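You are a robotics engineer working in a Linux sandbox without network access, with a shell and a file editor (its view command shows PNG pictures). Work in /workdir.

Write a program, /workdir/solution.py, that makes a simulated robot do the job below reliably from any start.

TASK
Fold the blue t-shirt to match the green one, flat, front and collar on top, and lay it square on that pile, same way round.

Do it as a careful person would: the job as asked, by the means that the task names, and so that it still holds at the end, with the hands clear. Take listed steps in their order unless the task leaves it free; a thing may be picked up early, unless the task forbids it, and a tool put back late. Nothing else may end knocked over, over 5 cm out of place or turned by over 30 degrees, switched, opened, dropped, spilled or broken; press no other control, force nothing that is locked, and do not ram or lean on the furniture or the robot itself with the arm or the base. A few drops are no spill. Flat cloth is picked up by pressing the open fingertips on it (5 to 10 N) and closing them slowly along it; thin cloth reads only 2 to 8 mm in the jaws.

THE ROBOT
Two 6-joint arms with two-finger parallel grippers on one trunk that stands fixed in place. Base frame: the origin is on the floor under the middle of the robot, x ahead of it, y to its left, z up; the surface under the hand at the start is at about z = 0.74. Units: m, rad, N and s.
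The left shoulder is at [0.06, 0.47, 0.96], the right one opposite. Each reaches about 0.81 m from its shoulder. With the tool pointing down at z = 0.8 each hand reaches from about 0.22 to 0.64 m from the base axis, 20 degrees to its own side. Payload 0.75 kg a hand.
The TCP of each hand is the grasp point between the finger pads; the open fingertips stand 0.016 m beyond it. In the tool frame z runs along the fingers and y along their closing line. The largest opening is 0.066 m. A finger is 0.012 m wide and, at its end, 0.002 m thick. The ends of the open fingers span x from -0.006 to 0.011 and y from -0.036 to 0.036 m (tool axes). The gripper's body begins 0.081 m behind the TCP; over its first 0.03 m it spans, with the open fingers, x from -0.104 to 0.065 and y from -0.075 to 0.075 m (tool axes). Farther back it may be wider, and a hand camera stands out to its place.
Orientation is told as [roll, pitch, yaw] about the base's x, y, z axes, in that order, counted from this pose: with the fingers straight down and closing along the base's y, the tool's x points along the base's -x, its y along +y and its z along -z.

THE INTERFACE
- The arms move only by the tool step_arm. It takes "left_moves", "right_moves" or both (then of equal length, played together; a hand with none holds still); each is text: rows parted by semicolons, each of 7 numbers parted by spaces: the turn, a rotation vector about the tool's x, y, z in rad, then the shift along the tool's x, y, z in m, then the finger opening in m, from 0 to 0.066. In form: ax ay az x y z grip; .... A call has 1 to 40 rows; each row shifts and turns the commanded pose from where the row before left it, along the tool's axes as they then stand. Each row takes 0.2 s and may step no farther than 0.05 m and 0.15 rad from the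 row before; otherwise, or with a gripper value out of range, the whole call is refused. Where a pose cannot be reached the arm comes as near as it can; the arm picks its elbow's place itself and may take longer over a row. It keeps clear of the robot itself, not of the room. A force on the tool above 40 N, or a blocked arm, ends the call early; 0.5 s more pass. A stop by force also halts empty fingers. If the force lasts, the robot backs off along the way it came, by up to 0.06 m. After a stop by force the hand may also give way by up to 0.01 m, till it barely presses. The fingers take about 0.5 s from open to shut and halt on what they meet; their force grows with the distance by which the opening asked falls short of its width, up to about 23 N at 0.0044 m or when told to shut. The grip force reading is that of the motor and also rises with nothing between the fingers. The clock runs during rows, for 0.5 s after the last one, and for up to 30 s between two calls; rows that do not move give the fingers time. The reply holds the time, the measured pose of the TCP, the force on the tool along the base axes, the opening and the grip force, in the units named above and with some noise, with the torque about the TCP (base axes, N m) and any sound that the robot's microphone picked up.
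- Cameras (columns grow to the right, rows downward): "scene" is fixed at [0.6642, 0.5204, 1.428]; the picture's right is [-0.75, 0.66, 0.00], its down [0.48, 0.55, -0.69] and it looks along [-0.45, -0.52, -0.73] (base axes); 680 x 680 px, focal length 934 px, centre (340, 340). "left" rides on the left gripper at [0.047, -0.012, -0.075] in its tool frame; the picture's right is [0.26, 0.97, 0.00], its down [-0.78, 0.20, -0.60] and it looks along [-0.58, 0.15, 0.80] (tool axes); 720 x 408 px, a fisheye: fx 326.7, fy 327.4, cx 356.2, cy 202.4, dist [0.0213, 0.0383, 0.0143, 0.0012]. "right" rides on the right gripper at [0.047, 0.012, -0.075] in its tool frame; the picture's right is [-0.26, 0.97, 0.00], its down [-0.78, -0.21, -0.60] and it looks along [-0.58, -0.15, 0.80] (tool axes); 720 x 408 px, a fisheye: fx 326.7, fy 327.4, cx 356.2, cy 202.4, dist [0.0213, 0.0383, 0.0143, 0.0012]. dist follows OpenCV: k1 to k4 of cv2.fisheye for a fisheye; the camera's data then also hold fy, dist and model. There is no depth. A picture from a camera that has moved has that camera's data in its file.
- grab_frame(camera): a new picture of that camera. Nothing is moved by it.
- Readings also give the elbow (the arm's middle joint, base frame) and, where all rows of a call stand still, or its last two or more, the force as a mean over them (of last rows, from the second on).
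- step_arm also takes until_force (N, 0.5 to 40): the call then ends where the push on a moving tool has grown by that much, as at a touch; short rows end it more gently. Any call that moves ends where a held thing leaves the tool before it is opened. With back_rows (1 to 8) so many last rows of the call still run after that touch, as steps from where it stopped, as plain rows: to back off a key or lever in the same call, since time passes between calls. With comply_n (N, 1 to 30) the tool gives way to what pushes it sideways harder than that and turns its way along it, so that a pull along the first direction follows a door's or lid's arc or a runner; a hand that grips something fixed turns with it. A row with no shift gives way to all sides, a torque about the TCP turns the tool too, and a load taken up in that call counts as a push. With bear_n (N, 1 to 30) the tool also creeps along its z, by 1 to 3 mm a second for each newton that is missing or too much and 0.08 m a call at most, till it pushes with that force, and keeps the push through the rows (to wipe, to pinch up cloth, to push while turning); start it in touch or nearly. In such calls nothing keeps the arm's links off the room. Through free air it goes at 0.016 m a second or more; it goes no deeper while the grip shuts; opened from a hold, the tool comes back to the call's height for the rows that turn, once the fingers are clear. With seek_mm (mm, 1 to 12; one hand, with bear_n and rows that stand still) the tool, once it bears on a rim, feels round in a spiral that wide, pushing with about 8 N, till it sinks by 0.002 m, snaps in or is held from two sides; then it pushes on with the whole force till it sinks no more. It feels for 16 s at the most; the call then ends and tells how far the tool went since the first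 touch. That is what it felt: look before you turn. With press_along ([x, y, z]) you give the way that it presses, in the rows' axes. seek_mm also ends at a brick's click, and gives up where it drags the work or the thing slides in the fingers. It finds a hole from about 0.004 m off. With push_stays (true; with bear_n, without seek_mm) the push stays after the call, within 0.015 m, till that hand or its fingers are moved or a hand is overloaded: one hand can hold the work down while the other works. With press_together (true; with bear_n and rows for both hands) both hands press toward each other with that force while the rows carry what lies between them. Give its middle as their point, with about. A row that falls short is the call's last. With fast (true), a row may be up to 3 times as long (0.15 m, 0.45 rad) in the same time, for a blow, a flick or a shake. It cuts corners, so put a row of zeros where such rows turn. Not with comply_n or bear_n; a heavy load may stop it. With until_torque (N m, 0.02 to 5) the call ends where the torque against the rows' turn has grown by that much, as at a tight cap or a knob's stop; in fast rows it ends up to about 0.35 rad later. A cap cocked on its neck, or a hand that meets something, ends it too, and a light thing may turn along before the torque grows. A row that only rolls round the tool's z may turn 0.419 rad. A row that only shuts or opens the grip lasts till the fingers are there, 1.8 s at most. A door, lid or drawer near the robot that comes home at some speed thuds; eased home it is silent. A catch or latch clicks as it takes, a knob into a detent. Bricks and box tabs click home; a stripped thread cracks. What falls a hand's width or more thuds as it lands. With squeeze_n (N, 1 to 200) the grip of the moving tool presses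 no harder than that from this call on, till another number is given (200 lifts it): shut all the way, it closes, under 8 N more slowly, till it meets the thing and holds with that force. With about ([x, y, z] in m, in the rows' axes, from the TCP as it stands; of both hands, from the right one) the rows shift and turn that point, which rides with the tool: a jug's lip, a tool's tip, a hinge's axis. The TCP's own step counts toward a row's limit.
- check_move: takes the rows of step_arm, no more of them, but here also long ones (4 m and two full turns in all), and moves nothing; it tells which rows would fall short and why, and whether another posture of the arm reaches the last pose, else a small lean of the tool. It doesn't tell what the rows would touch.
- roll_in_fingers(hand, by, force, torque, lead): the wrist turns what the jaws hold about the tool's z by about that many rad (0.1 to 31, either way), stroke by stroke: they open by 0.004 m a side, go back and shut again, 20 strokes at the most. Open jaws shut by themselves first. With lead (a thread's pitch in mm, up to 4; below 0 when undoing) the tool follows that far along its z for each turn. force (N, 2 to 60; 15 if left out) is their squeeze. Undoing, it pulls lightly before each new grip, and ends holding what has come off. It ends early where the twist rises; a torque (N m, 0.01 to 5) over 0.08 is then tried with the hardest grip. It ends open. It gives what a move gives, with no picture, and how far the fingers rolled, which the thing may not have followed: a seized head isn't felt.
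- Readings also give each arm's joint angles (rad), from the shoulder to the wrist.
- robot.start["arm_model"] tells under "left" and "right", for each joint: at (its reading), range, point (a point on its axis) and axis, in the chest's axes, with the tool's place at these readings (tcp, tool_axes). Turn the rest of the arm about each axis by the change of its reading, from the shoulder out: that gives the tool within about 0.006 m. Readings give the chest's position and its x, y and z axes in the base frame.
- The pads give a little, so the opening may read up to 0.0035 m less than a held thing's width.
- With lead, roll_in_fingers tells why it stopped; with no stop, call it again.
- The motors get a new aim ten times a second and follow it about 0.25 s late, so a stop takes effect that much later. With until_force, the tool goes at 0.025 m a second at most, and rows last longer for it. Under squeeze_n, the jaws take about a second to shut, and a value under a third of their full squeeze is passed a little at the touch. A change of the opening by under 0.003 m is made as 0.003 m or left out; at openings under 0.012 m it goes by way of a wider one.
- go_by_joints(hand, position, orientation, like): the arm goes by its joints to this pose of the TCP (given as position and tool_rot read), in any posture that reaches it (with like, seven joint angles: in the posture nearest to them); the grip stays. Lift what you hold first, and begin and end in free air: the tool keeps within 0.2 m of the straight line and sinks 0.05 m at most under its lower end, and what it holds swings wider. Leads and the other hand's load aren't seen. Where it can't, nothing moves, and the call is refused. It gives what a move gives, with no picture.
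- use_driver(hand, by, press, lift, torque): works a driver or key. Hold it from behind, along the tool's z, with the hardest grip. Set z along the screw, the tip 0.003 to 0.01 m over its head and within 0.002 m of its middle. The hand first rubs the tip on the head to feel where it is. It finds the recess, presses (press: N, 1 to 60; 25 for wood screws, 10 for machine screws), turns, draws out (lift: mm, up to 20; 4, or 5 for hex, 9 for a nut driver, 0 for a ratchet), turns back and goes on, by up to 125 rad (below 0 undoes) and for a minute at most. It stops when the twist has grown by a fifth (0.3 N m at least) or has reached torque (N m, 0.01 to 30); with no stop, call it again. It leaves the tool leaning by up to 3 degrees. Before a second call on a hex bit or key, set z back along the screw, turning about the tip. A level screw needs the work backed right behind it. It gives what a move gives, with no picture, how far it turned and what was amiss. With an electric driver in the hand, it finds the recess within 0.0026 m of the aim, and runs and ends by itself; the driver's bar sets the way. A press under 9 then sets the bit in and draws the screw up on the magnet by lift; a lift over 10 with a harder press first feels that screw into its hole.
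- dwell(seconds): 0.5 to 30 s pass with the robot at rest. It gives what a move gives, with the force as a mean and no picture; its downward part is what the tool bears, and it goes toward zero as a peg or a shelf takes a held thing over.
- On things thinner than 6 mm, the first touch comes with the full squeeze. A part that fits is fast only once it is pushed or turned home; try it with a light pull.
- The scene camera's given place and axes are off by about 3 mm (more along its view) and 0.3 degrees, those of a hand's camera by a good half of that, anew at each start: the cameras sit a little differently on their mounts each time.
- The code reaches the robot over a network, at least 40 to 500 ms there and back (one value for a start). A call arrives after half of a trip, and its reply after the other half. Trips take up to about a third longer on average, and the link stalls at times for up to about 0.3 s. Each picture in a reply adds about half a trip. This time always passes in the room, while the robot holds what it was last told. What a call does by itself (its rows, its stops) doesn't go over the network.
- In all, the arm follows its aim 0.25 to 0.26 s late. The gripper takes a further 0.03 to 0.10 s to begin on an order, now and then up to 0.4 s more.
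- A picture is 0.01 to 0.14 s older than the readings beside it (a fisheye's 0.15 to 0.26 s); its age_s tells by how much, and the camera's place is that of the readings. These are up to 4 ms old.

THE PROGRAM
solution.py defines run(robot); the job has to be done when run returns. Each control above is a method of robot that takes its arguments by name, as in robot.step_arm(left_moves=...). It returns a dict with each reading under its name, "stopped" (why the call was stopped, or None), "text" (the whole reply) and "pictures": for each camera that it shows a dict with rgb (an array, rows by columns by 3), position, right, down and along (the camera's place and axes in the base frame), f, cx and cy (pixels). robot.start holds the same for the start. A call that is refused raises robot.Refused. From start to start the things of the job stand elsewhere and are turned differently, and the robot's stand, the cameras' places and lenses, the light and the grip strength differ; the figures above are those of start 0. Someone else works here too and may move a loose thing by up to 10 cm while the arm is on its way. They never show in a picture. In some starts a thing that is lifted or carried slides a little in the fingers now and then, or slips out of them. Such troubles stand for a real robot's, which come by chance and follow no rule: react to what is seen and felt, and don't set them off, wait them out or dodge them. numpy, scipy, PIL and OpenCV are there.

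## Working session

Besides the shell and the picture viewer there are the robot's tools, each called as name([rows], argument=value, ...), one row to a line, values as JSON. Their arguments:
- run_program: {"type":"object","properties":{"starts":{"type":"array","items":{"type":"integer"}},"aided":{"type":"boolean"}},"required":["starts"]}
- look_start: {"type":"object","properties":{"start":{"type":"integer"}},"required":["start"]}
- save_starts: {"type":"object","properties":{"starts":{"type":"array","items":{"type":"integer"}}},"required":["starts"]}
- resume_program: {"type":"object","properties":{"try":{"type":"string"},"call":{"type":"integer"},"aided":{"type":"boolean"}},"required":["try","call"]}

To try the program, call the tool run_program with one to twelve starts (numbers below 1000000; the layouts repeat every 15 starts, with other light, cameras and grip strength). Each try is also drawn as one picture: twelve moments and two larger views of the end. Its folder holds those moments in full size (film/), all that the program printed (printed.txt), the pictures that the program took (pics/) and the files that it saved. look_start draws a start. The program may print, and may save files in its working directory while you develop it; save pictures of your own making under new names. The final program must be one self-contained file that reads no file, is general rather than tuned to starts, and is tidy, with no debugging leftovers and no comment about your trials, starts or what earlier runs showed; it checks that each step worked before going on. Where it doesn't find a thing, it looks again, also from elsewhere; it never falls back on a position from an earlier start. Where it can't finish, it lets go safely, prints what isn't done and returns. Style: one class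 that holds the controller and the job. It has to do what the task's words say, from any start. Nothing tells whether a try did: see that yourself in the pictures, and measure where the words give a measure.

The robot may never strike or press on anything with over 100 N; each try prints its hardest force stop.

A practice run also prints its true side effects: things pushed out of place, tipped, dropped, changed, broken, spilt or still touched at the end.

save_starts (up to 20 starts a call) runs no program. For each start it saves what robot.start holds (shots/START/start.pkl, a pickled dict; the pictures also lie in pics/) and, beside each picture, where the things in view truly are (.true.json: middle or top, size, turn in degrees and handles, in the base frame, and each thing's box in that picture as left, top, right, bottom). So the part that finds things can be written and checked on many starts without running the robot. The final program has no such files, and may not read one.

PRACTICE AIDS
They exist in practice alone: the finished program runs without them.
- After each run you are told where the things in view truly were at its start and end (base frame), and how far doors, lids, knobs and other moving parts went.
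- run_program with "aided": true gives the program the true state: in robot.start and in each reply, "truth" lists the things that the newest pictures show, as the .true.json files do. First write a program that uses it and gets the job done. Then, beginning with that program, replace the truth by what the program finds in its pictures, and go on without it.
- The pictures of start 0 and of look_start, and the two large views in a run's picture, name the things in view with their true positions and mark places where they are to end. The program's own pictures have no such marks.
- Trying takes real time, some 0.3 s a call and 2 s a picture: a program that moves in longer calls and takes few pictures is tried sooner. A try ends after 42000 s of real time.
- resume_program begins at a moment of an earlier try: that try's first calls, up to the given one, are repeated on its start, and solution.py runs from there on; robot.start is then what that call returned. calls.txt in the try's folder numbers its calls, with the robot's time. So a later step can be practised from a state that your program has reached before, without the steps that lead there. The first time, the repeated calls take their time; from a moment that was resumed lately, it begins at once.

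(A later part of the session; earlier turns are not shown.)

```bash
cd /workdir; ls; ls dev; wc -l dev/main.py dev/wrap.py dev/fake2.py; cat dev/mk.sh; cat dev/variants.py
```

```text
dev
pics
runs
shots
solution.py
start0
base.py
base2.py
base3.py
base4.py
base5.py
cal.py
cal2.py
cal3.py
col.py
e1.py
e2.py
e3.py
e4.py
e5.py
e6.py
e7.py
fake.py
fake2.py
geo.py
hv.py
hv2.py
lg.py
log.pkl
log.txt
main.py
mk.sh
ov.py
p1.py
p2.py
sheet.py
st.py
variants.py
wrap.py
  832 dev/main.py
   74 dev/wrap.py
   49 dev/fake2.py
  955 total
#!/bin/bash
cd /workdir/dev; (cat main.py; echo; cat variants.py; cat wrap.py) > ../solution.py
VARIANTS={}
```

```bash
cd /workdir; sed -n 1,420p dev/main.py
```

```text
"""Fold the blue t-shirt like the green one and lay it square on the pile.

The shirt lies flat, back up, with its hem toward the robot. Both hands fold
its sides in and its hem up to the collar, turn the packet half round on the
table, lift it by the fold and lay it down front up. As the pile lies out of
the left hand's reach, it is slid nearer for this and slid back afterwards.

A frame is [x, y, angle] on the table. In a shirt's frame u runs from the hem
to the collar and v to the left. A shape is a shirt's frame followed, for the
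left and the right side, by the u and |v| of the near corner and the |v| of the
crease at the shoulder, or by three NaN where that side lies open.
A pose is [x, y, z, yaw, lean x, lean y, opening] of the fingertips.
"""
import cv2
import numpy as np
from scipy.optimize import least_squares
from scipy.spatial.transform import Rotation

rad = np.radians
KEEP = np.nan

# The robot
SIDE = {"left": 1, "right": -1}
SHOULDER = {hand: np.array([0.06, 0.47 * s, 0.96]) for hand, s in SIDE.items()}
UPPER_ARM, FOREARM, HAND, FINGERTIP, OPEN = 0.3058, 0.300, 0.216, 0.016, 0.066
POINTING_DOWN = np.diag([-1.0, 1.0, -1.0])
GRIPPER_HULL = np.array(
    [(x, y, -0.097) for x in (-0.012, 0.012) for y in (-0.075, 0.075)]
    + [(x, y, z) for x in (-0.104, 0.065) for y in (-0.012, 0.012) for z in (-0.097, -0.127)])
TRUNK_FRONT = 0.185
JOINT_ERROR = rad([1.0, 0.7, 0.7, 3.0, 2.0, 4.0])
SAG = 0.018
FREE = 0.047

# The table and the shirts
TABLE, PILE_TOP = 0.740, 0.782
HIDDEN, OTHER, BLUE, GREEN = range(4)
PATTERN = np.array([(0.0, 0.1665), (0.262, 0.1665), (0.247, 0.207), (0.340, 0.259), (0.402, 0.150),
                    (0.437, 0.068), (0.450, 0.054), (0.439, 0.028), (0.436, 0.0)])
HEM_CORNER, CUFF_CORNER = PATTERN[0], PATTERN[3]
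LENGTH, SHOULDER_U = 0.450, 0.425
LIES_OPEN = [np.nan] * 3
FOLDED = [0.221, 0.0945, 0.0945]

V = dict(hem_crease=0.080, shoulder_crease=0.097, arc=0.9, hem_bite=0.042, hem_lean=35, roll=1.5, back=0.02,
         hem_gap=0.055, bite=0.027, inset=0.026, p0=25, pe=15, taut=0.6, op=0.05, cm=0.025, end=0.0, u0=0.005)


def unit(vector):
    return np.asarray(vector, float) / np.linalg.norm(vector)


def wrap(angle):
    return (angle + np.pi) % (2 * np.pi) - np.pi


def heading(angle):
    return np.array([np.cos(angle), np.sin(angle)])


def bearing(vector):
    return np.arctan2(vector[1], vector[0])


def turned(points, angle):
    c, s = heading(angle)
    return np.asarray(points, float) @ np.array([[c, s], [-s, c]])


def place(frame, points):
    """Points given in a frame, on the table."""
    return frame[:2] + turned(points, frame[2])


def local(frame, points):
    """Points on the table, in a frame."""
    return turned(points - frame[:2], -frame[2])


def outline(shape):
    """The polygon of a shape on the table."""
    halves = []
    for side, (near, near_v, far_v) in zip((1, -1), shape[3:].reshape(2, 3)):
        half = PATTERN
        if not np.isnan(near):
            shoulder = np.interp(far_v, PATTERN[[5, 4], 1], PATTERN[[5, 4], 0])
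            half = np.vstack([(near, near_v), (shoulder, far_v), PATTERN[5:]])
        halves.append(half * [1, side])
    return place(shape, np.vstack([halves[0], halves[1][-2::-1]]))


def near_corners(shape):
    """The left and the right corner at the end away from the collar."""
    return outline(shape)[[0, -1]]


def box(shape):
    """The frame in the middle of a folded shape, and its length and width."""
    left, right = shape[3:].reshape(2, 3)
    near = near_corners(shape).mean(0)
    angle = bearing(place(shape, (SHOULDER_U, (left[2] - right[2]) / 2)) - near)
    length = (place(shape, (LENGTH, 0)) - near) @ heading(angle)
    size = np.array([length, (left[1:].sum() + right[1:].sum()) / 2])
    return np.r_[near + length / 2 * heading(angle), angle], size


def carried(shape, start, end):
    """A shape after the motion that takes one frame to another."""
    return np.r_[place(end, local(start, shape[:2])), shape[2] + end[2] - start[2], shape[3:]]


def distances(polygon, points):
    """Signed distances of points from a polygon's edge."""
    edges = np.roll(polygon, -1, 0) - polygon
    gaps = points[:, None] - polygon
    along = np.clip((gaps * edges).sum(-1) / (edges * edges).sum(-1), 0, 1)
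    gaps = gaps - along[..., None] * edges
    lengths = np.hypot(gaps[..., 0], gaps[..., 1])
    rows, nearest = np.arange(len(points)), lengths.argmin(1)
    gaps, edges = gaps[rows, nearest], edges[nearest]
    return lengths[rows, nearest] * np.sign(gaps[:, 1] * edges[:, 0] - gaps[:, 0] * edges[:, 1])


def robust_fit(residuals, count):
    """Parameters, in units of their spread, that make most residuals (in m) small."""
    x = np.zeros(count)
    for scale, loss in ((0.02, "soft_l1"), (0.008, "cauchy"), (0.003, "cauchy")):
        x = least_squares(lambda y: np.r_[residuals(y), 0.008 * y], x, loss=loss, f_scale=scale, max_nfev=12).x
    return x


def pose(xy=(KEEP, KEEP), z=KEEP, yaw=KEEP, lean=(KEEP, KEEP), grip=KEEP):
    """A pose; what is left out stays as it is."""
    return np.array([xy[0], xy[1], z, yaw, lean[0], lean[1], grip], float)


def leaning(degrees, toward):
    return rad(degrees) * heading(toward)


def tilted(xy, z, yaw, degrees=0.0, grip=KEEP):
    return pose(xy, z, yaw, leaning(degrees, yaw), grip)


def facing(hand, xy, z, angle, tilt=33.0, pitch=0.0, grip=KEEP):
    """A pose that faces the other hand and closes along the angle, toward which it is pitched."""
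    yaw = angle - SIDE[hand] * np.pi / 2
    return pose(xy, z, yaw, leaning(tilt, yaw) + leaning(pitch, angle), grip)


def tool_axes(p):
    turn = Rotation.from_rotvec([p[5], -p[4], 0]) * Rotation.from_rotvec([0, 0, p[3]])
    return turn.as_matrix() @ POINTING_DOWN


def pose_at(tip, axes, like):
    """The pose with this tip and these axes that has the turn and the opening of another."""
    lean = np.arccos(np.clip(-axes[2, 2], -1, 1)) * heading(bearing(axes[:2, 2]))
    upright = Rotation.from_rotvec([-lean[1], lean[0], 0]).as_matrix() @ axes
    return pose(tip, tip[2], like[3] + wrap(bearing(-upright[:, 0]) - like[3]), lean, like[6])


def displaced(p, twist):
    return pose_at(p[:3] + twist[3:], Rotation.from_rotvec(twist[:3]).as_matrix() @ tool_axes(p), p)


def arm_links(hand, p):
    """The wrist from the shoulder, and the directions of upper arm, forearm and hand."""
    lean = np.hypot(p[..., 4], p[..., 5])[..., None] + 1e-9
    fingers = np.concatenate([p[..., 4:6] * np.sin(lean) / lean, -np.cos(lean)], -1)
    wrist = p[..., :3] - HAND * fingers - SHOULDER[hand]
    radius = np.hypot(wrist[..., 0], wrist[..., 1])[..., None]
    span = np.minimum(np.hypot(radius, wrist[..., 2:]), 0.605)
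    links = []
    for sign, a, b in ((1, UPPER_ARM, FOREARM), (-1, FOREARM, UPPER_ARM)):
        rise = np.arctan2(wrist[..., 2:], radius) + sign * np.arccos((a * a + span ** 2 - b * b) / (2 * a * span))
        links.append(np.concatenate([wrist[..., :2] / radius * np.cos(rise), np.sin(rise)], -1))
    return wrist, links[0], links[1], fingers


def strain(hand, p):
    """Above zero where the arm is overstretched, at its shoulder's stop or straight at the wrist."""
    wrist, upper, fore, fingers = arm_links(hand, p)
    bend = np.arccos(np.clip((fore * fingers).sum(-1), -1, 1))
    return np.maximum.reduce([np.linalg.norm(wrist, axis=-1) - 0.586,
                              0.1 * (rad(10) - np.arcsin(upper[..., 2])), 0.1 * (rad(18) - bend)])


def within_reach(hand, p, slack=0.0):
    """The pose, leaning outward by as much as the arm needs."""
    if strain(hand, p) <= slack:
        return p
    leans = np.array(sorted(np.arange(-30, 70, 0.5), key=abs))
    options = np.tile(p, (len(leans), 1))
    options[:, 4:6] += rad(leans)[:, None] * unit(p[:2] - SHOULDER[hand][:2])
    return options[np.argmin(np.maximum(strain(hand, options), slack))]


def joint_twists(hand, p):
    """The turn and the shift of the fingertips for each radian of each joint."""
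    wrist, upper, fore, fingers = arm_links(hand, p)
    across = unit([-wrist[1], wrist[0], 0])
    axes = np.array([(0, 0, 1), across, across, fore, unit(np.cross(fore, fingers)), fingers])
    points = SHOULDER[hand] + np.array([np.zeros(3), np.zeros(3), UPPER_ARM * upper, wrist, wrist, wrist])
    return np.hstack([axes, np.cross(axes, p[:3] - points)])


def clears_trunk(p):
    hull = p[:3] + GRIPPER_HULL @ tool_axes(p).T
    return p[0] > TRUNK_FRONT + 0.045 and ((hull[:, 0] > TRUNK_FRONT) | (hull[:, 2] > 0.85)).all()


def step_row(a, b):
    """The row of step_arm that leads from one pose to another."""
    axes_a, axes_b = tool_axes(a), tool_axes(b)
    shift = b[:3] - FINGERTIP * axes_b[:, 2] - a[:3] + FINGERTIP * axes_a[:, 2]
    return np.r_[Rotation.from_matrix(axes_a.T @ axes_b).as_rotvec(), axes_a.T @ shift, b[6]]


class ShirtFolder:
    """Drives the two arms by what the hand cameras show, and does the job with them."""

    def __init__(self, robot):
        self.robot = robot
        self.reply = robot.start
        self.joint_errors = {hand: np.zeros(6) for hand in SIDE}
        self.sent = {hand: self.read_pose(hand, pose(yaw=0.0, grip=OPEN)) for hand in SIDE}
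        self.aim = dict(self.sent)
        self.rays = {}

    # Moving

    def read_pose(self, hand, like):
        axes = Rotation.from_euler("xyz", self.reply[hand + "_tool_rot"]).as_matrix() @ POINTING_DOWN
        return pose_at(np.array(self.reply[hand + "_position"]) + FINGERTIP * axes[:, 2], axes, like)

    def true_pose(self, hand):
        read = self.read_pose(hand, self.sent[hand])
        return displaced(read, self.joint_errors[hand] @ joint_twists(hand, read))

    def motor_pose(self, hand, wanted):
        """What to ask of the motors so that the fingertips truly come to a pose."""
        wanted = p = within_reach(hand, wanted)
        for _ in range(2):
            p = displaced(wanted, -self.joint_errors[hand] @ joint_twists(hand, p))
        return within_reach(hand, p, 0.003)

    @staticmethod
    def rows_between(start, end, step):
        """The poses, by hand, of the rows that lead from one set of poses to another."""
        count = max(max(np.linalg.norm((end[h] - start[h])[:3]) / step,
                        np.linalg.norm((end[h] - start[h])[3:6]) / 0.146) for h in start)
        way = [start]
        for part in np.linspace(0, 1, int(count) + 2)[1:]:
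            a = way[-1]
            b = {h: within_reach(h, start[h] + (end[h] - start[h]) * part, 0.008) for h in start}
            rows = [step_row(a[h], b[h]) for h in start]
            pieces = max(max(np.linalg.norm(r[:3]) / 0.148, np.linalg.norm(r[3:6]) / 0.049) for r in rows)
            way += [{h: a[h] + (b[h] - a[h]) * f for h in start} for f in np.linspace(0, 1, int(pieces) + 2)[1:]]
        return way[1:]

    def play(self, way):
        """Run rows to these motor poses. False if the robot did not get through them."""
        for first in range(0, len(way), 40):
            poses = [self.sent] + way[first:first + 40]
            moves = {hand + "_moves": ";".join(" ".join(f"{value:.5f}" for value in step_row(a[hand], b[hand]))
                                               for a, b in zip(poses, poses[1:])) for hand in way[0]}
            self.reply = self.robot.step_arm(**moves)
            self.sent = {**self.sent, **poses[-1]}
            if self.reply["stopped"] or "hand out of reach" in self.reply["text"]:
                for hand in way[0]:
                    self.sent[hand] = self.read_pose(hand, self.sent[hand])
                    self.aim[hand] = self.true_pose(hand)
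                return False
        return True

    def move(self, *keys, rest=0):
        """Go through keys of (poses by hand, length of a row), then stand still for some rows."""
        hands = [hand for hand in SIDE if any(hand in poses for poses, _ in keys)]
        way = [{hand: self.sent[hand] for hand in hands}]
        for poses, step in keys:
            end = dict(way[-1])
            for hand, p in poses.items():
                self.aim[hand] = np.where(np.isnan(p), self.aim[hand], p)
                end[hand] = self.motor_pose(hand, self.aim[hand])
            way += self.rows_between(way[-1], end, step)
        return self.play(way[1:] + way[-1:] * rest)

    def set_grip(self, hands, opening):
        for _ in range(2):
            for hand in hands:
                self.aim[hand] = np.r_[self.aim[hand][:6], opening]
            if self.play([{hand: np.r_[self.sent[hand][:6], opening] for hand in hands}]):
                return

    def holds(self, hand):
        return 0.0006 < self.reply[hand + "_opening"] < 0.025

    def lifted(self, z=0.89):
        """The key that takes both hands straight up, clear of the cloth and the pile."""
        return {hand: pose(z=max(self.aim[hand][2], z)) for hand in SIDE}, 0.04

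    def parked(self, hand):
        return tilted((0.34, 0.40 * SIDE[hand]), 1.03, -SIDE[hand] * rad(40), grip=OPEN)

    # Seeing

    def look(self, camera):
        """A view: each pixel's label, with the camera's place as the motors tell it."""
        picture = self.robot.grab_frame(camera=camera)["pictures"][camera]
        if camera not in self.rays:
            self.rays[camera] = self.pixel_rays(picture)
        view = {"camera": camera, "place": np.array(picture["position"], float),
                "axes": np.array([picture["right"], picture["down"], picture["along"]], float).T}
        if camera in SIDE:
            read = self.read_pose(camera, self.sent[camera])
            view["tip"], view["twists"] = read[:3], joint_twists(camera, read)
        image = cv2.GaussianBlur(picture["rgb"], (0, 0), 0.8).astype(np.float32) + 1
        spots, _ = self.on_plane(view, self.rays[camera][::6, ::6].reshape(-1, 3), TABLE)
        colours = image[::6, ::6].reshape(-1, 3)
        on_table = (np.abs(spots[:, 0] - 0.55) < 0.32) & (np.abs(spots[:, 1]) < 0.6)
        colours = colours[on_table] if on_table.sum() > 100 else colours
        pale = colours.min(1)
        image /= np.median(colours[pale >= 0.8 * np.percentile(pale, 98)], axis=0)
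        red, green, blue = np.moveaxis(image, -1, 0)
        bright = image.max(-1)
        labels = np.where((bright > 0.42) | ((red > 1.6 * green) & (red > 0.2)), OTHER, HIDDEN).astype(np.uint8)
        labels[(blue > 1.45 * red) & (bright > 0.25)] = BLUE
        labels[(green > 1.18 * red) & (green > 1.2 * blue) & (bright > 0.2)] = GREEN
        view["labels"] = cv2.medianBlur(labels, 3)
        return view

    @staticmethod
    def pixel_rays(picture):
        height, width = picture["rgb"].shape[:2]
        columns, rows = np.meshgrid(np.arange(width), np.arange(height))
        flat = np.stack([(columns - picture["cx"]) / picture["f"],
                         (rows - picture["cy"]) / picture.get("fy", picture["f"])], -1)
        if picture.get("model") == "fisheye":
            flat = cv2.fisheye.undistortPoints(flat, np.eye(3), np.array(picture["dist"], float))
        rays = np.dstack([flat, np.ones((height, width))])
        return rays / np.linalg.norm(rays, axis=-1, keepdims=True)

    def on_plane(self, view, rays, z, joint_errors=None):
        """Where a view's rays meet a level plane, and the sine of their slope."""
        origin, axes = view["place"], view["axes"]
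        if view["camera"] in SIDE:
            twist = (joint_errors or self.joint_errors)[view["camera"]] @ view["twists"]
            turn = Rotation.from_rotvec(twist[:3]).as_matrix()
            origin, axes = view["tip"] + twist[3:] + turn @ (origin - view["tip"]), turn @ axes
        rays = rays @ axes.T
        slope = np.maximum(-rays[:, 2], 0.02)
        return origin[:2] + rays[:, :2] * ((origin[2] - z) / slope)[:, None], slope

    def edge_rays(self, view, colour):
        """The rays to the rim of a colour, except where the robot makes that rim."""
        labels = view["labels"]
        patch = cv2.morphologyEx((labels == colour).astype(np.uint8), cv2.MORPH_OPEN, np.ones((5, 5)))
        rim = cv2.morphologyEx(patch, cv2.MORPH_GRADIENT, cv2.getStructuringElement(cv2.MORPH_CROSS, (3, 3)))
        hidden = cv2.morphologyEx((labels == HIDDEN).astype(np.uint8), cv2.MORPH_OPEN, np.ones((5, 5)))
        return self.rays[view["camera"]][(rim > 0) & (cv2.dilate(hidden, np.ones((9, 9))) == 0)]

    def edge_points(self, views, colour, z):
        """The rim of a colour on the table, one point to a small cell."""
        points = [np.zeros((0, 2))]
        for view in views:
            spots, slope = self.on_plane(view, self.edge_rays(view, colour), z)
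            spots = spots[slope > 0.6]
            points.append(spots[np.unique(np.round(spots / 0.004), axis=0, return_index=True)[1]])
        return np.vstack(points)

    def search(self, views, colour, z, shape, sweep):
        """The shape, moved to where it best covers a colour when turned by up to sweep degrees."""
        cell, corner, cells = 0.01, np.array([-0.2, -1.1]), (160, 220)
        votes = np.zeros(cells, np.float32)
        for view in views:
            labels = view["labels"][::3, ::3].ravel()
            spots, slope = self.on_plane(view, self.rays[view["camera"]][::3, ::3].reshape(-1, 3), z)
            index = np.round((spots - corner) / cell).astype(int)
            seen = (labels != HIDDEN) & (slope > 0.4) & ((index >= 0) & (index < cells)).all(1)
            np.add.at(votes, tuple(index[seen].T), np.where(labels[seen] == colour, 1, -1))
        middle = np.r_[outline(shape).mean(0), 0.0]
        matches = []
        for turn in rad(np.arange(-sweep, sweep + 1, 5)):
            polygon = outline(carried(shape, middle, np.array([0.4, 0.4, turn])))
            stamp = cv2.fillPoly(np.zeros((81, 81), np.float32), [np.round(polygon[:, ::-1] / cell).astype(np.int32)], 1)
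            scores = cv2.matchTemplate(np.sign(votes), stamp, cv2.TM_CCORR)
            best = np.array(np.unravel_index(scores.argmax(), scores.shape))
            matches.append((scores.max(), *(corner + cell * best + 0.4), turn))
        return carried(shape, middle, np.array(max(matches)[1:]))

    def measure(self, views, colour, z, guess, sweep):
        """The shape that fits the rim of a colour, or None if the views show no such thing."""
        shape = self.search(views, colour, z, guess, sweep)
        points = self.edge_points(views, colour, z)
        points = points[np.abs(distances(outline(shape), points)) < 0.06]
        if len(points) < 60:
            return None
        middle = np.r_[outline(shape).mean(0), 0.0]

        def varied(x):
            cut = shape + np.r_[0, 0, 0, 0.015 * x[3:]]
            return carried(cut, middle, middle + x[:3] * [0.03, 0.03, rad(6)])

        shape = varied(robust_fit(lambda x: distances(outline(varied(x)), points), 9))
        return shape if (np.abs(distances(outline(shape), points)) < 0.01).mean() > 0.6 else None

    def viewpoint(self, hand, xy, z, yaw, tilt=0.0):
        """A pose to look from, drawn in toward the shoulder until the hand needs little more lean."""
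        p = tilted((max(xy[0], 0.28), xy[1]), z, yaw, tilt, OPEN)
        while strain(hand, p) > 0.025:
            p[:2] -= 0.01 * unit(p[:2] - SHOULDER[hand][:2])
        return p

    def find_blue(self, guess, z, sweep=30):
        """Look down on the blue shirt from both sides, and from elsewhere if need be."""
        polygon = outline(guess)
        middle = (polygon.min(0) + polygon.max(0)) / 2
        spread = max(0.155, 0.4 * np.ptp(polygon[:, 1]))
        views = []
```

```bash
cd /workdir; sed -n 420,840p dev/main.py
```

```text
        views = []
        for height, wider in ((1.03, 0.0), (1.10, 0.08), (1.00, 0.04)):
            self.move(self.lifted(), ({hand: self.viewpoint(hand, middle + [0, s * (spread + wider)], height, -s * np.pi / 2)
                                       for hand, s in SIDE.items()}, FREE), rest=2)
            views += [self.look(hand) for hand in SIDE]
            shape = self.measure(views, BLUE, z, guess, sweep)
            if shape is not None:
                return shape
        raise RuntimeError("the blue shirt does not lie as it should")

    def find_pile(self, guess, colour=GREEN, z=PILE_TOP - 0.005):
        """Look down on the pile's top shirt with the right hand, and from elsewhere if need be."""
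        self.move(self.lifted(), ({"left": self.parked("left")}, FREE))
        middle, views = box(guess)[0][:2], []
        for shift in ((-0.10, 0.0), (0.0, 0.0), (-0.05, 0.12), (-0.05, -0.12)):
            self.move(({"right": self.viewpoint("right", middle + shift, 1.03, 0.0, -8)}, FREE), rest=2)
            views.append(self.look("right"))
            shape = self.measure(views, colour, z, guess, 40) if len(views) > 1 else None
            if shape is not None:
                return shape
        raise RuntimeError("the pile cannot be found")

    def corner_shift(self, hand, shape, corner, z):
        """How far a corner lies from where it is expected, seen from close by; None if it is not there."""
        polygon = outline(shape)
        points = self.edge_points([self.look(hand)], BLUE, z)
        points = points[np.linalg.norm(points - corner, axis=1) < 0.06]
        if len(points) < 10:
            return None
        shift = 0.02 * robust_fit(lambda x: distances(polygon, points - 0.02 * x), 2)
        return shift if (np.abs(distances(polygon, points - shift)) < 0.008).mean() > 0.5 else None

    def calibrate(self):
        """Find the flat shirt and the pile, and the joints' errors from the shirt's outline."""
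        shirt = np.r_[0.25, 0.1, 0.0, LIES_OPEN, LIES_OPEN]
        self.move(({hand: self.viewpoint(hand, (0.40, 0.08 + 0.22 * s), 1.06, -s * np.pi / 2)
                    for hand, s in SIDE.items()}, FREE), rest=2)
        views = [self.look(camera) for camera in ("scene", "left", "right")]
        shirt = self.search(views, BLUE, TABLE, shirt, 60)
        for u, v, z, yaw, tilt in ((0.10, 0.24, 0.92, -80, 25), (0.24, 0.19, 0.94, -10, 0), (0.22, 0.14, 1.02, 60, -15)):
            self.move(({hand: self.viewpoint(hand, place(shirt, (u, s * v)), z, s * rad(yaw), tilt)
                        for hand, s in SIDE.items()}, FREE), rest=2)
            views += [self.look(hand) for hand in SIDE]
        shirt = self.search(views, BLUE, TABLE, shirt, 30)
        rims = []
        for view in views:
            rays = self.edge_rays(view, BLUE)
            spots, slope = self.on_plane(view, rays, TABLE)
            rays = rays[(slope > 0.4) & (np.abs(distances(outline(shirt), spots)) < 0.1)]
            rims.append(rays[::len(rays) // 120 + 1])

        def unpack(x):
            errors = {"left": JOINT_ERROR * x[:6], "right": JOINT_ERROR * x[6:12]}
            return errors, shirt + np.r_[x[12:15] * [0.05, 0.05, rad(10)], np.zeros(6)]

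        def residuals(x):
            errors, moved = unpack(x)
            spots, slopes = zip(*(self.on_plane(v, r, TABLE + 0.002, errors) for v, r in zip(views, rims)))
            spots = (spots[0] + 0.002 * x[15:],) + spots[1:]
            return distances(outline(moved), np.vstack(spots)) * np.concatenate(slopes)

        x = robust_fit(residuals, 17)
        if sum(map(len, rims)) < 300 or np.median(np.abs(residuals(x))) > 0.004:
            raise RuntimeError("the flat blue shirt cannot be made out")
        self.joint_errors, shirt = unpack(x)
        self.aim = {hand: self.true_pose(hand) for hand in SIDE}
        return shirt

    # Handling cloth

    def pinch(self, shape, grasps, z, depth, over=0.11):
        """Pinch the cloth with both hands. grasps holds by hand the pose, the corner and the way out of it."""
        self.move(self.lifted(TABLE + over),
                  ({hand: np.r_[p[:2], TABLE + over, p[3:6], OPEN] for hand, (p, _, _) in grasps.items()}, FREE))
        shifts = {hand: np.zeros(2) for hand in grasps}
        for attempt in range(3):
            self.move(({hand: pose(grasps[hand][0][:2] + shift, TABLE + 0.05, grip=OPEN)
                        for hand, shift in shifts.items()}, 0.03), rest=2)
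            presses = {}
            for hand in shifts:
                p, corner, out = grasps[hand]
                moved = np.r_[shape[:2] + shifts[hand], shape[2:]]
                shift = self.corner_shift(hand, moved, corner + shifts[hand], z)
                if shift is None:
                    return self.let_go()
                shifts[hand] = shifts[hand] + shift
                xy = p[:2] + shifts[hand] - 0.004 * unit(p[:2] - SHOULDER[hand][:2]) - 0.004 * attempt * out
                lean = p[4:6] - rad(V["roll"] + 2 * attempt) * out
                presses[hand] = pose(xy, TABLE - depth - 0.002 * attempt, p[3], lean, p[6])
            self.move(({hand: np.r_[p[:2], TABLE + 0.035, p[3:]] for hand, p in presses.items()}, 0.008),
                      ({hand: pose(z=TABLE + 0.01) for hand in presses}, 0.015), (presses, 0.012))
            self.set_grip(presses, 0.0)
            shifts = {hand: shift for hand, shift in shifts.items() if not self.holds(hand)}
            if not shifts:
                return True
            self.move(({hand: pose(z=TABLE + 0.05) for hand in shifts}, 0.03))
        return self.let_go()

    def let_go(self):
        """Open both hands and lift them off. Always False, as it ends a step that went wrong."""
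        self.set_grip(SIDE, 0.04)
        self.move(self.lifted())
        return False

    def slide(self, poses, centre, shift, turn, depth, spread=0.0):
        """Press the shut fingers on the cloth and slide it, turning it about a centre."""
        def key(part, z):
            return {hand: pose(centre + part * shift + (1 + part * spread) * turned(p[:2] - centre, part * turn),
                               TABLE + z, p[3] + part * turn, turned(p[4:6], part * turn), 0.0)
                    for hand, p in poses.items()}

        if self.move(self.lifted(), (key(0, 0.10), FREE), (key(0, 0.03), 0.035), (key(0, -depth), 0.015)):
            self.move(*[(key(part, 0.004 - depth), 0.022) for part in (0.25, 0.5, 0.75, 1.0)])
        self.move(self.lifted(TABLE + 0.10))

    # Folding the sides

    def corner_grasp(self, hand, side, shirt, corner, out, bite):
        """How to pinch a corner of the flat shirt: (pose, corner, way out) and the point held, or None."""
        corner, out = place(shirt, corner * [1, side]), turned(unit(out) * [1, side], shirt[2])
        opening = bite + 0.007
        options = sorted(((turn, tilt) for turn in range(-35, 36, 5) for tilt in range(-14, 45, 2)),
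                         key=lambda option: option[0] ** 2 + option[1] ** 2)
        for turn, tilt in options:
            yaw = shirt[2] + wrap(bearing(out) - side * np.pi / 2 - shirt[2]) + rad(turn)
            closing = side * heading(yaw + np.pi / 2)
            inner = corner - bite * unit(out + closing)
            ahead = np.interp(tilt, [-15, 0, 15], [-0.003, 0.004, 0.011])
            p = tilted(inner + closing * (opening / 2 + 0.001) + ahead * heading(yaw), TABLE - 0.01, yaw, tilt, opening)
            if strain(hand, p) <= 0 and clears_trunk(p):
                return (p, corner, closing), np.abs(local(shirt, inner))
        return None

    def side_grasps(self, side, shirt):
        """By hand, the grasps of one side's cuff (by that side's hand) and hem; None if out of reach."""
        grasps = {hand: self.corner_grasp(hand, side, shirt, CUFF_CORNER, (0.27, 0.96), 0.032) if s == side
                  else self.corner_grasp(hand, side, shirt, HEM_CORNER, (-1, 1), V["hem_bite"])
                  for hand, s in SIDE.items()}
        return grasps if all(grasps.values()) else None

    def bring_in_reach(self, side, shirt):
        """Slide the shirt by the least that lets both hands pinch one side of it."""
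        shifts = sorted(((x, y) for x in np.arange(-0.12, 0.13, 0.02) for y in np.arange(-0.12, 0.13, 0.04)),
                        key=lambda shift: np.hypot(shift[0], 1.5 * shift[1]))
        for shift in map(np.array, shifts):
            if all(self.side_grasps(side, np.r_[shirt[:2] + shift + (spare, 0), shirt[2:]]) for spare in (-0.02, 0.012)):
                break
        else:
            raise RuntimeError("the shirt lies out of reach")
        u = 0.35 if shift[0] >= 0 else 0.08
        poses = {hand: tilted(place(shirt, (u, 0.125 * s)), TABLE, -s * rad(52)) for hand, s in SIDE.items()}
        self.slide(poses, place(shirt, (u, 0)), shift, 0.0, 0.010, spread=0.04)
        return np.r_[shirt[:2] + shift, shirt[2:]]

    def fold_side(self, side, shirt, grasps, goal):
        """Draw the shirt taut to a goal frame by one side and fold that side in. Gives the shape to expect."""
        if not self.pinch(shirt, {hand: grasp for hand, (grasp, _) in grasps.items()}, TABLE + 0.003, 0.011):
            return shirt
        hem, shoulder = V["hem_crease"], V["shoulder_crease"]
        slant = (shoulder - hem) / SHOULDER_U
        drag, arc = [{} for _ in range(5)], [{} for _ in range(5)]
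        for hand, (_, (u, v)) in grasps.items():
            cuff = SIDE[hand] == side
            start = self.aim[hand]
            yaw = start[3] + goal[2] - shirt[2]
            over_pile = cuff and side < 0
            height, slack = (0.07, 0.02) if over_pile else (0.035, 0.007) if cuff else (0.022, 0.006)
            end = within_reach(hand, tilted(place(goal, (u, side * (v - slack))), TABLE + height, yaw, grip=0.0))
            for key, part in zip(drag, (0.12, 0.3, 0.5, 0.75, 1.0)):
                key[hand] = start + (end - start) * np.array([part, part, 0, part ** 2, part ** 2, part ** 2, 1])
                key[hand][2] = TABLE + height * min(1, 0.5 + part) + (SAG if cuff or side < 0 else SAG / 3)
            flap = v - hem - slant * u
            lean = leaning(0 if cuff else V["hem_lean"], goal[2] + side * np.pi / 2)
            peak = flap * (0.82 if cuff else V["arc"])
            for key, part, rise, sag in zip(arc, (0.275, 0.5, 0.725, 0.9, 0.985), (0.83, 1, 0.85, 0.51, 0.24), (1, 1, 0.5, 0, 0)):
                xy = place(goal, (u + 2 * flap * slant * part, side * (v - 2 * flap * part)))
                z = TABLE + max(height * (part < 0.5), peak * rise, 0.028) + SAG * sag
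                key[hand] = pose(xy, z, yaw + (goal[2] - yaw) * part, lean * part, 0.0)
        expected = np.r_[goal, shirt[3:]]
        if not self.move(*[(key, 0.025) for key in drag]) or not self.move(*[(key, 0.03) for key in arc]):
            self.move(({hand: np.r_[p[:2], TABLE + 0.03, p[3:]] for hand, p in drag[-1].items()}, 0.03))
            self.let_go()
            return expected
        self.set_grip(SIDE, 0.03)
        inward = heading(goal[2] - side * np.pi / 2)
        self.move(({hand: pose(self.aim[hand][:2] + V["back"] * inward, self.aim[hand][2] + 0.025) for hand in SIDE}, 0.02))
        expected[slice(3, 6) if side > 0 else slice(6, 9)] = 0.0, hem, shoulder
        return expected

    def fold_sides(self, shirt):
        first = -1 if shirt[1] > 0 else 1
        for side, x, y, angle in ((first, 0.272, 0.005, 6), (-first, 0.272, 0.025, 0)):
            for _ in range(4):
                grasps = self.side_grasps(side, shirt)
                if grasps is None:
                    shirt = self.bring_in_reach(side, shirt)
                else:
                    goal = np.array([x, side * max(y, side * shirt[1] + 0.022), side * rad(angle)])
                    shirt = self.fold_side(side, shirt, grasps, goal)
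                shirt = self.find_blue(shirt, TABLE + 0.005)
                if not np.isnan(shirt[3 if side > 0 else 6]):
                    break
            else:
                raise RuntimeError("a side of the shirt could not be folded in")
        return shirt

    # Folding the hem up and turning the packet

    def end_grasps(self, shape, bite, inset, opening, hands, tilt):
        """Grasps across the two near corners of a folded shape; hands names the left corner's hand first."""
        angle = box(shape)[0][2]
        grasps = {}
        for hand, side, corner in zip(hands, (1, -1), near_corners(shape)):
            xy = corner + turned((bite - opening / 2, -side * inset), angle)
            ahead = wrap(angle if SIDE[hand] == side else angle + np.pi)
            grasps[hand] = facing(hand, xy, TABLE, ahead, tilt, grip=opening), corner, -heading(angle)
        return grasps

    def fold_hem(self, strip):
        """Lift the hem, which draws the collar nearer, and lay it just short of the shoulders."""
        for _ in range(3):
            if self.pinch(strip, self.end_grasps(strip, 0.035, 0.02, 0.046, ("left", "right"), 36), TABLE + 0.008, 0.003):
                break
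            strip = self.find_blue(strip, TABLE + 0.006)
        else:
            raise RuntimeError("the hem could not be pinched")
        angle = box(strip)[0][2]
        starts = {hand: self.aim[hand][:2] for hand in SIDE}
        end = 0.279 - V["hem_gap"]
        way = [(0.0, 0.04), (-0.015, 0.10), (-0.045, 0.175), (end - 0.252, 0.168), (end - 0.18, 0.168),
               (end - 0.099, 0.129), (end - 0.036, 0.076), (end, 0.04)]
        keys = [({hand: facing(hand, starts[hand] + turned((u, 0.003 * s), angle), TABLE + z, angle, 36)
                  for hand, s in SIDE.items()}, 0.025 if u < 0 else 0.035) for u, z in way]
        if not self.move(*keys[:3], rest=1) or not self.move(*keys[3:]):
            raise RuntimeError("the hem slipped out of the fingers")
        self.set_grip(SIDE, 0.03)
        self.move(({hand: pose(self.aim[hand][:2] + turned((0.02, 0.02 * s), angle), self.aim[hand][2] + 0.04)
                    for hand, s in SIDE.items()}, 0.02))
        widths = strip[[4, 5, 7, 8]].reshape(2, 2)
        cuts = [(FOLDED[0], pair.mean(), pair[1]) for pair in widths]
        return self.find_blue(np.r_[strip[:2] - 0.12 * heading(angle), strip[2], np.ravel(cuts)], TABLE + 0.01)

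    def turn_packet(self, packet, goal):
        """Turn the packet clockwise on the table, in strokes, until it lies at a goal frame."""
        for _ in range(5):
            frame = box(packet)[0]
            shift, turn = goal[:2] - frame[:2], wrap(goal[2] - frame[2] + rad(120)) - rad(120)
            if abs(turn) < rad(13) and np.abs(shift).max() < 0.022:
                return packet
            strokes = np.ceil(abs(turn) / rad(110))
            shift, turn = shift / strokes, turn / strokes
            if strokes > 1:
                shift[0] = max(shift[0], 0.41 - frame[0])
            line = rad(85) - 1.08 * turn / 2
            poses = {hand: pose(frame[:2] + 0.066 * s * heading(line), TABLE, line - np.pi / 2, leaning(-21 * s, line))
                     for hand, s in SIDE.items()}
            self.slide(poses, frame[:2], shift, 1.08 * turn, 0.002)
            packet = self.find_blue(carried(packet, frame, frame + np.r_[shift, turn]), TABLE + 0.01)
        raise RuntimeError("the folded shirt could not be turned round")

    # Moving the pile

    @staticmethod
    def overreach(frame, size):
        """By how much a pile lies beyond where both hands can lay a shirt on it."""
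        far, near = (place(frame, (u, 0.07)) - SHOULDER["left"][:2] for u in (size[0] / 2 + 0.01, 0.03 - size[0] / 2))
        return max(np.linalg.norm(far) - 0.755, np.linalg.norm(near) - 0.695, 0.383 - frame[0])

    @staticmethod
    def push_plan(frame, size, goal):
        """The direction into the face to push on, that face's depth, the push's offset along it and its room."""
        shift, turn = goal[:2] - frame[:2], wrap(goal[2] - frame[2])
        course = wrap(bearing(shift) - frame[2] - turn / 2)
        face = int(np.round(course / (np.pi / 2)))
        depth, span = size[::-1] / 2 if face % 2 else size / 2
        slant = course - face * np.pi / 2
        offset = -(0.0064 * turn / np.linalg.norm(shift) + depth * np.sin(slant)) / np.cos(slant)
        return frame[2] + face * np.pi / 2, depth, offset, span - 0.047

    def work_spot(self, frame, size):
        """A frame, one push away, at which both hands reach the pile and which leaves room beside it."""
        options = []
        for angle in np.clip(rad(np.arange(-10, 16, 2.5)), frame[2] - rad(27), frame[2] + rad(27)):
            for slant in range(-30, 31, 3):
                course = heading((frame[2] + angle) / 2 + rad(90 + slant))
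                spots = (np.r_[frame[:2] + length * course, angle] for length in np.arange(0.02, 0.5, 0.005))
                spot = next((s for s in spots if self.overreach(s, size) < -0.012), None)
                if spot is not None:
                    _, _, offset, room = self.push_plan(frame, size, spot)
                    cost = (place(spot, size / 2 * [[1, 1], [-1, 1]])[:, 1].max() + 0.0003 * abs(slant)
                            + 0.1 * np.linalg.norm((spot - frame)[:2]) + 0.03 * abs(angle - frame[2]) + 2 * max(0, abs(offset) - room))
                    options.append((cost, *spot))
        if not options:
            raise RuntimeError("the pile cannot be brought within reach of both hands")
        return np.array(min(options)[1:])

    def push_pile(self, frame, size, goal):
        """Push the pile along an arc toward a goal with open fingers. Gives the frame to expect."""
        direction, depth, offset, room = self.push_plan(frame, size, goal)
        shift, turn = goal[:2] - frame[:2], wrap(goal[2] - frame[2])

        def middle(part):
            chord = part * np.sinc(part * turn / (2 * np.pi)) / np.sinc(turn / (2 * np.pi))
            return frame[:2] + chord * turned(shift, -turn * (1 - part) / 2)

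        def key(part, gap, z):
            yaw = wrap(direction) + part * turn
            xy = middle(part) + turned((-depth - gap, np.clip(offset, -room, room)), yaw)
            return tilted(xy, TABLE + z, yaw, 20, OPEN)

        parts = np.linspace(0, 1, int(np.linalg.norm(shift) / 0.018) + 2)
        way = [key(0, 0.04, 0.005)] + [key(part, 0.003, 0.008) for part in parts]
        reached = {hand: np.argmin([strain(hand, p) < 0.02 and clears_trunk(p) for p in way] + [False])
                   for hand in ("right", "left")}
        hand = max(reached, key=reached.get)
        if reached[hand] < 3:
            return frame
        part = parts[reached[hand] - 2]
        other = "left" if hand == "right" else "right"
        if self.move(self.lifted(0.92), ({other: self.parked(other)}, FREE), ({hand: key(0, 0.04, 0.16)}, FREE),
                     ({hand: key(0, 0.04, 0.05)}, 0.04), ({hand: way[0]}, 0.02)):
            self.move(*[({hand: p}, 0.02) for p in way[1:reached[hand]]])
        self.move(({hand: key(part, 0.03, 0.012)}, 0.02), ({hand: key(part, 0.04, 0.16)}, 0.04))
        return np.r_[middle(part), frame[2] + part * turn]

    def fetch_pile(self, pile, spot):
        """Push the pile until both hands reach it. Gives its shape and where it lay before."""
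        pile = self.find_pile(pile)
        home = box(pile)[0]
        for attempt in range(4):
            frame, size = box(pile)
            if self.overreach(frame, size) < 0:
                return pile, home
            spot = self.work_spot(frame, size)
            pile = self.find_pile(carried(pile, frame, self.push_pile(frame, size, spot)))
        raise RuntimeError("the pile could not be pushed within reach of both hands")

    def return_pile(self, pile, packet, home):
        """Push the pile back to where it lay, following it by the shirt on top."""
        frame, size = box(pile)
        for _ in range(4):
            if np.linalg.norm((frame - home)[:2]) < 0.02 and abs(wrap(frame[2] - home[2])) < rad(15):
                return packet
            before = box(packet)[0]
            packet = self.find_pile(carried(packet, frame, self.push_pile(frame, size, home)), BLUE, PILE_TOP + 0.01)
            frame = carried(frame, before, box(packet)[0])
        if np.linalg.norm((frame - home)[:2]) > 0.04:
            raise RuntimeError("the pile is not back in its place")
        return packet

    # Laying the packet on the pile

    def lay_on_pile(self, packet, pile):
        """Lift the packet by its fold, let it hang and lay it down from the pile's far edge."""
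        bite = V["bite"]
        for _ in range(3):
            grasps = self.end_grasps(packet, bite, V["inset"], bite + 0.016, ("right", "left"), 33)
            if self.pinch(packet, grasps, TABLE + 0.011, 0.002, over=0.14):
                break
            packet = self.find_blue(packet, TABLE + 0.01)
        else:
            raise RuntimeError("the folded shirt could not be pinched")
        (start, (length, _)), (frame, size) = box(packet), box(pile)
        held = {hand: local(start, self.aim[hand][:2]) * [1, -1] + (0, 0.003 * s) for hand, s in SIDE.items()}
        hang = length - 0.012
        top = PILE_TOP + hang + 0.03

        def key(at, u, z, pitch, tilt=20, wider=0.0):
            return {hand: facing(hand, place(at, held[hand] + (u, s * wider)), z, wrap(at[2]), 33 if s > 0 else tilt, pitch)
                    for hand, s in SIDE.items()}

        over = np.r_[place(start, (2 * np.mean([p[0] for p in held.values()]), 0)), start[2] + np.pi]
        far, near = size[0] / 2 + length / 2 + V["u0"] - 0.005, V["end"]
        keys = [(key(over, u, z, V["p0"] * part, 33), 0.03)
                for u, z, part in ((0, 0.79, 0.2), (-0.01, 0.87, 0.5), (-0.027, 0.94, 0.8), (-0.04, top, 1))]
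        lower = []
        for part in (0.04, 0.2, 0.4, 0.6, 0.78, 0.92, 1.0):
            height = (1 - part) * (1 - V["taut"]) + V["taut"] * np.sqrt(1 - part ** 2) * (1 - 0.3 * part ** 2)
            z = PILE_TOP + 0.022 + hang * height - 0.035 * (1 - part)
            lower.append((key(frame, far + (near - far) * part, z, V["p0"] + (V["pe"] - V["p0"]) * part), 0.022))
        if not (self.move(*keys) and self.move((key(frame, far, top, V["p0"]), 0.025), rest=2) and self.move(*lower)):
            raise RuntimeError("the folded shirt slipped out of the fingers")
        self.set_grip(SIDE, V["op"])
        self.move((key(frame, near - V["cm"], PILE_TOP + 0.05, V["pe"], wider=0.012), 0.015),
                  (key(frame, near - V["cm"], 0.92, 0, wider=0.04), 0.04))
        return self.find_pile(carried(packet, start, frame), BLUE, PILE_TOP + 0.01)

    # The job

    def do_job(self):
        shirt = self.calibrate()
        pile = self.find_pile(np.r_[0.12, -0.33, 0.0, FOLDED, FOLDED])
        packet = self.fold_hem(self.fold_sides(self.find_blue(shirt, TABLE + 0.003)))
        frame, size = box(pile)
        spot = self.work_spot(frame, size)
        edge = place(spot, size / 2 * [[-1, 1], [1, 1]])
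        beside = max(0.08, np.interp(0.47, *edge.T) + 0.185, edge[:, 1].max() + 0.125)
        packet = self.turn_packet(packet, np.array([0.37, beside, np.pi]))
        pile, home = self.fetch_pile(pile, spot)
        packet = self.lay_on_pile(packet, pile)
        self.return_pile(pile, packet, home)

    def run(self):
        try:
            self.do_job()
        except (RuntimeError, self.robot.Refused) as trouble:
            print("Not done:", trouble)
            self.let_go()
        self.move(self.lifted(0.95), ({hand: self.parked(hand) for hand in SIDE}, FREE))


def run(robot):
    ShirtFolder(robot).run()
```

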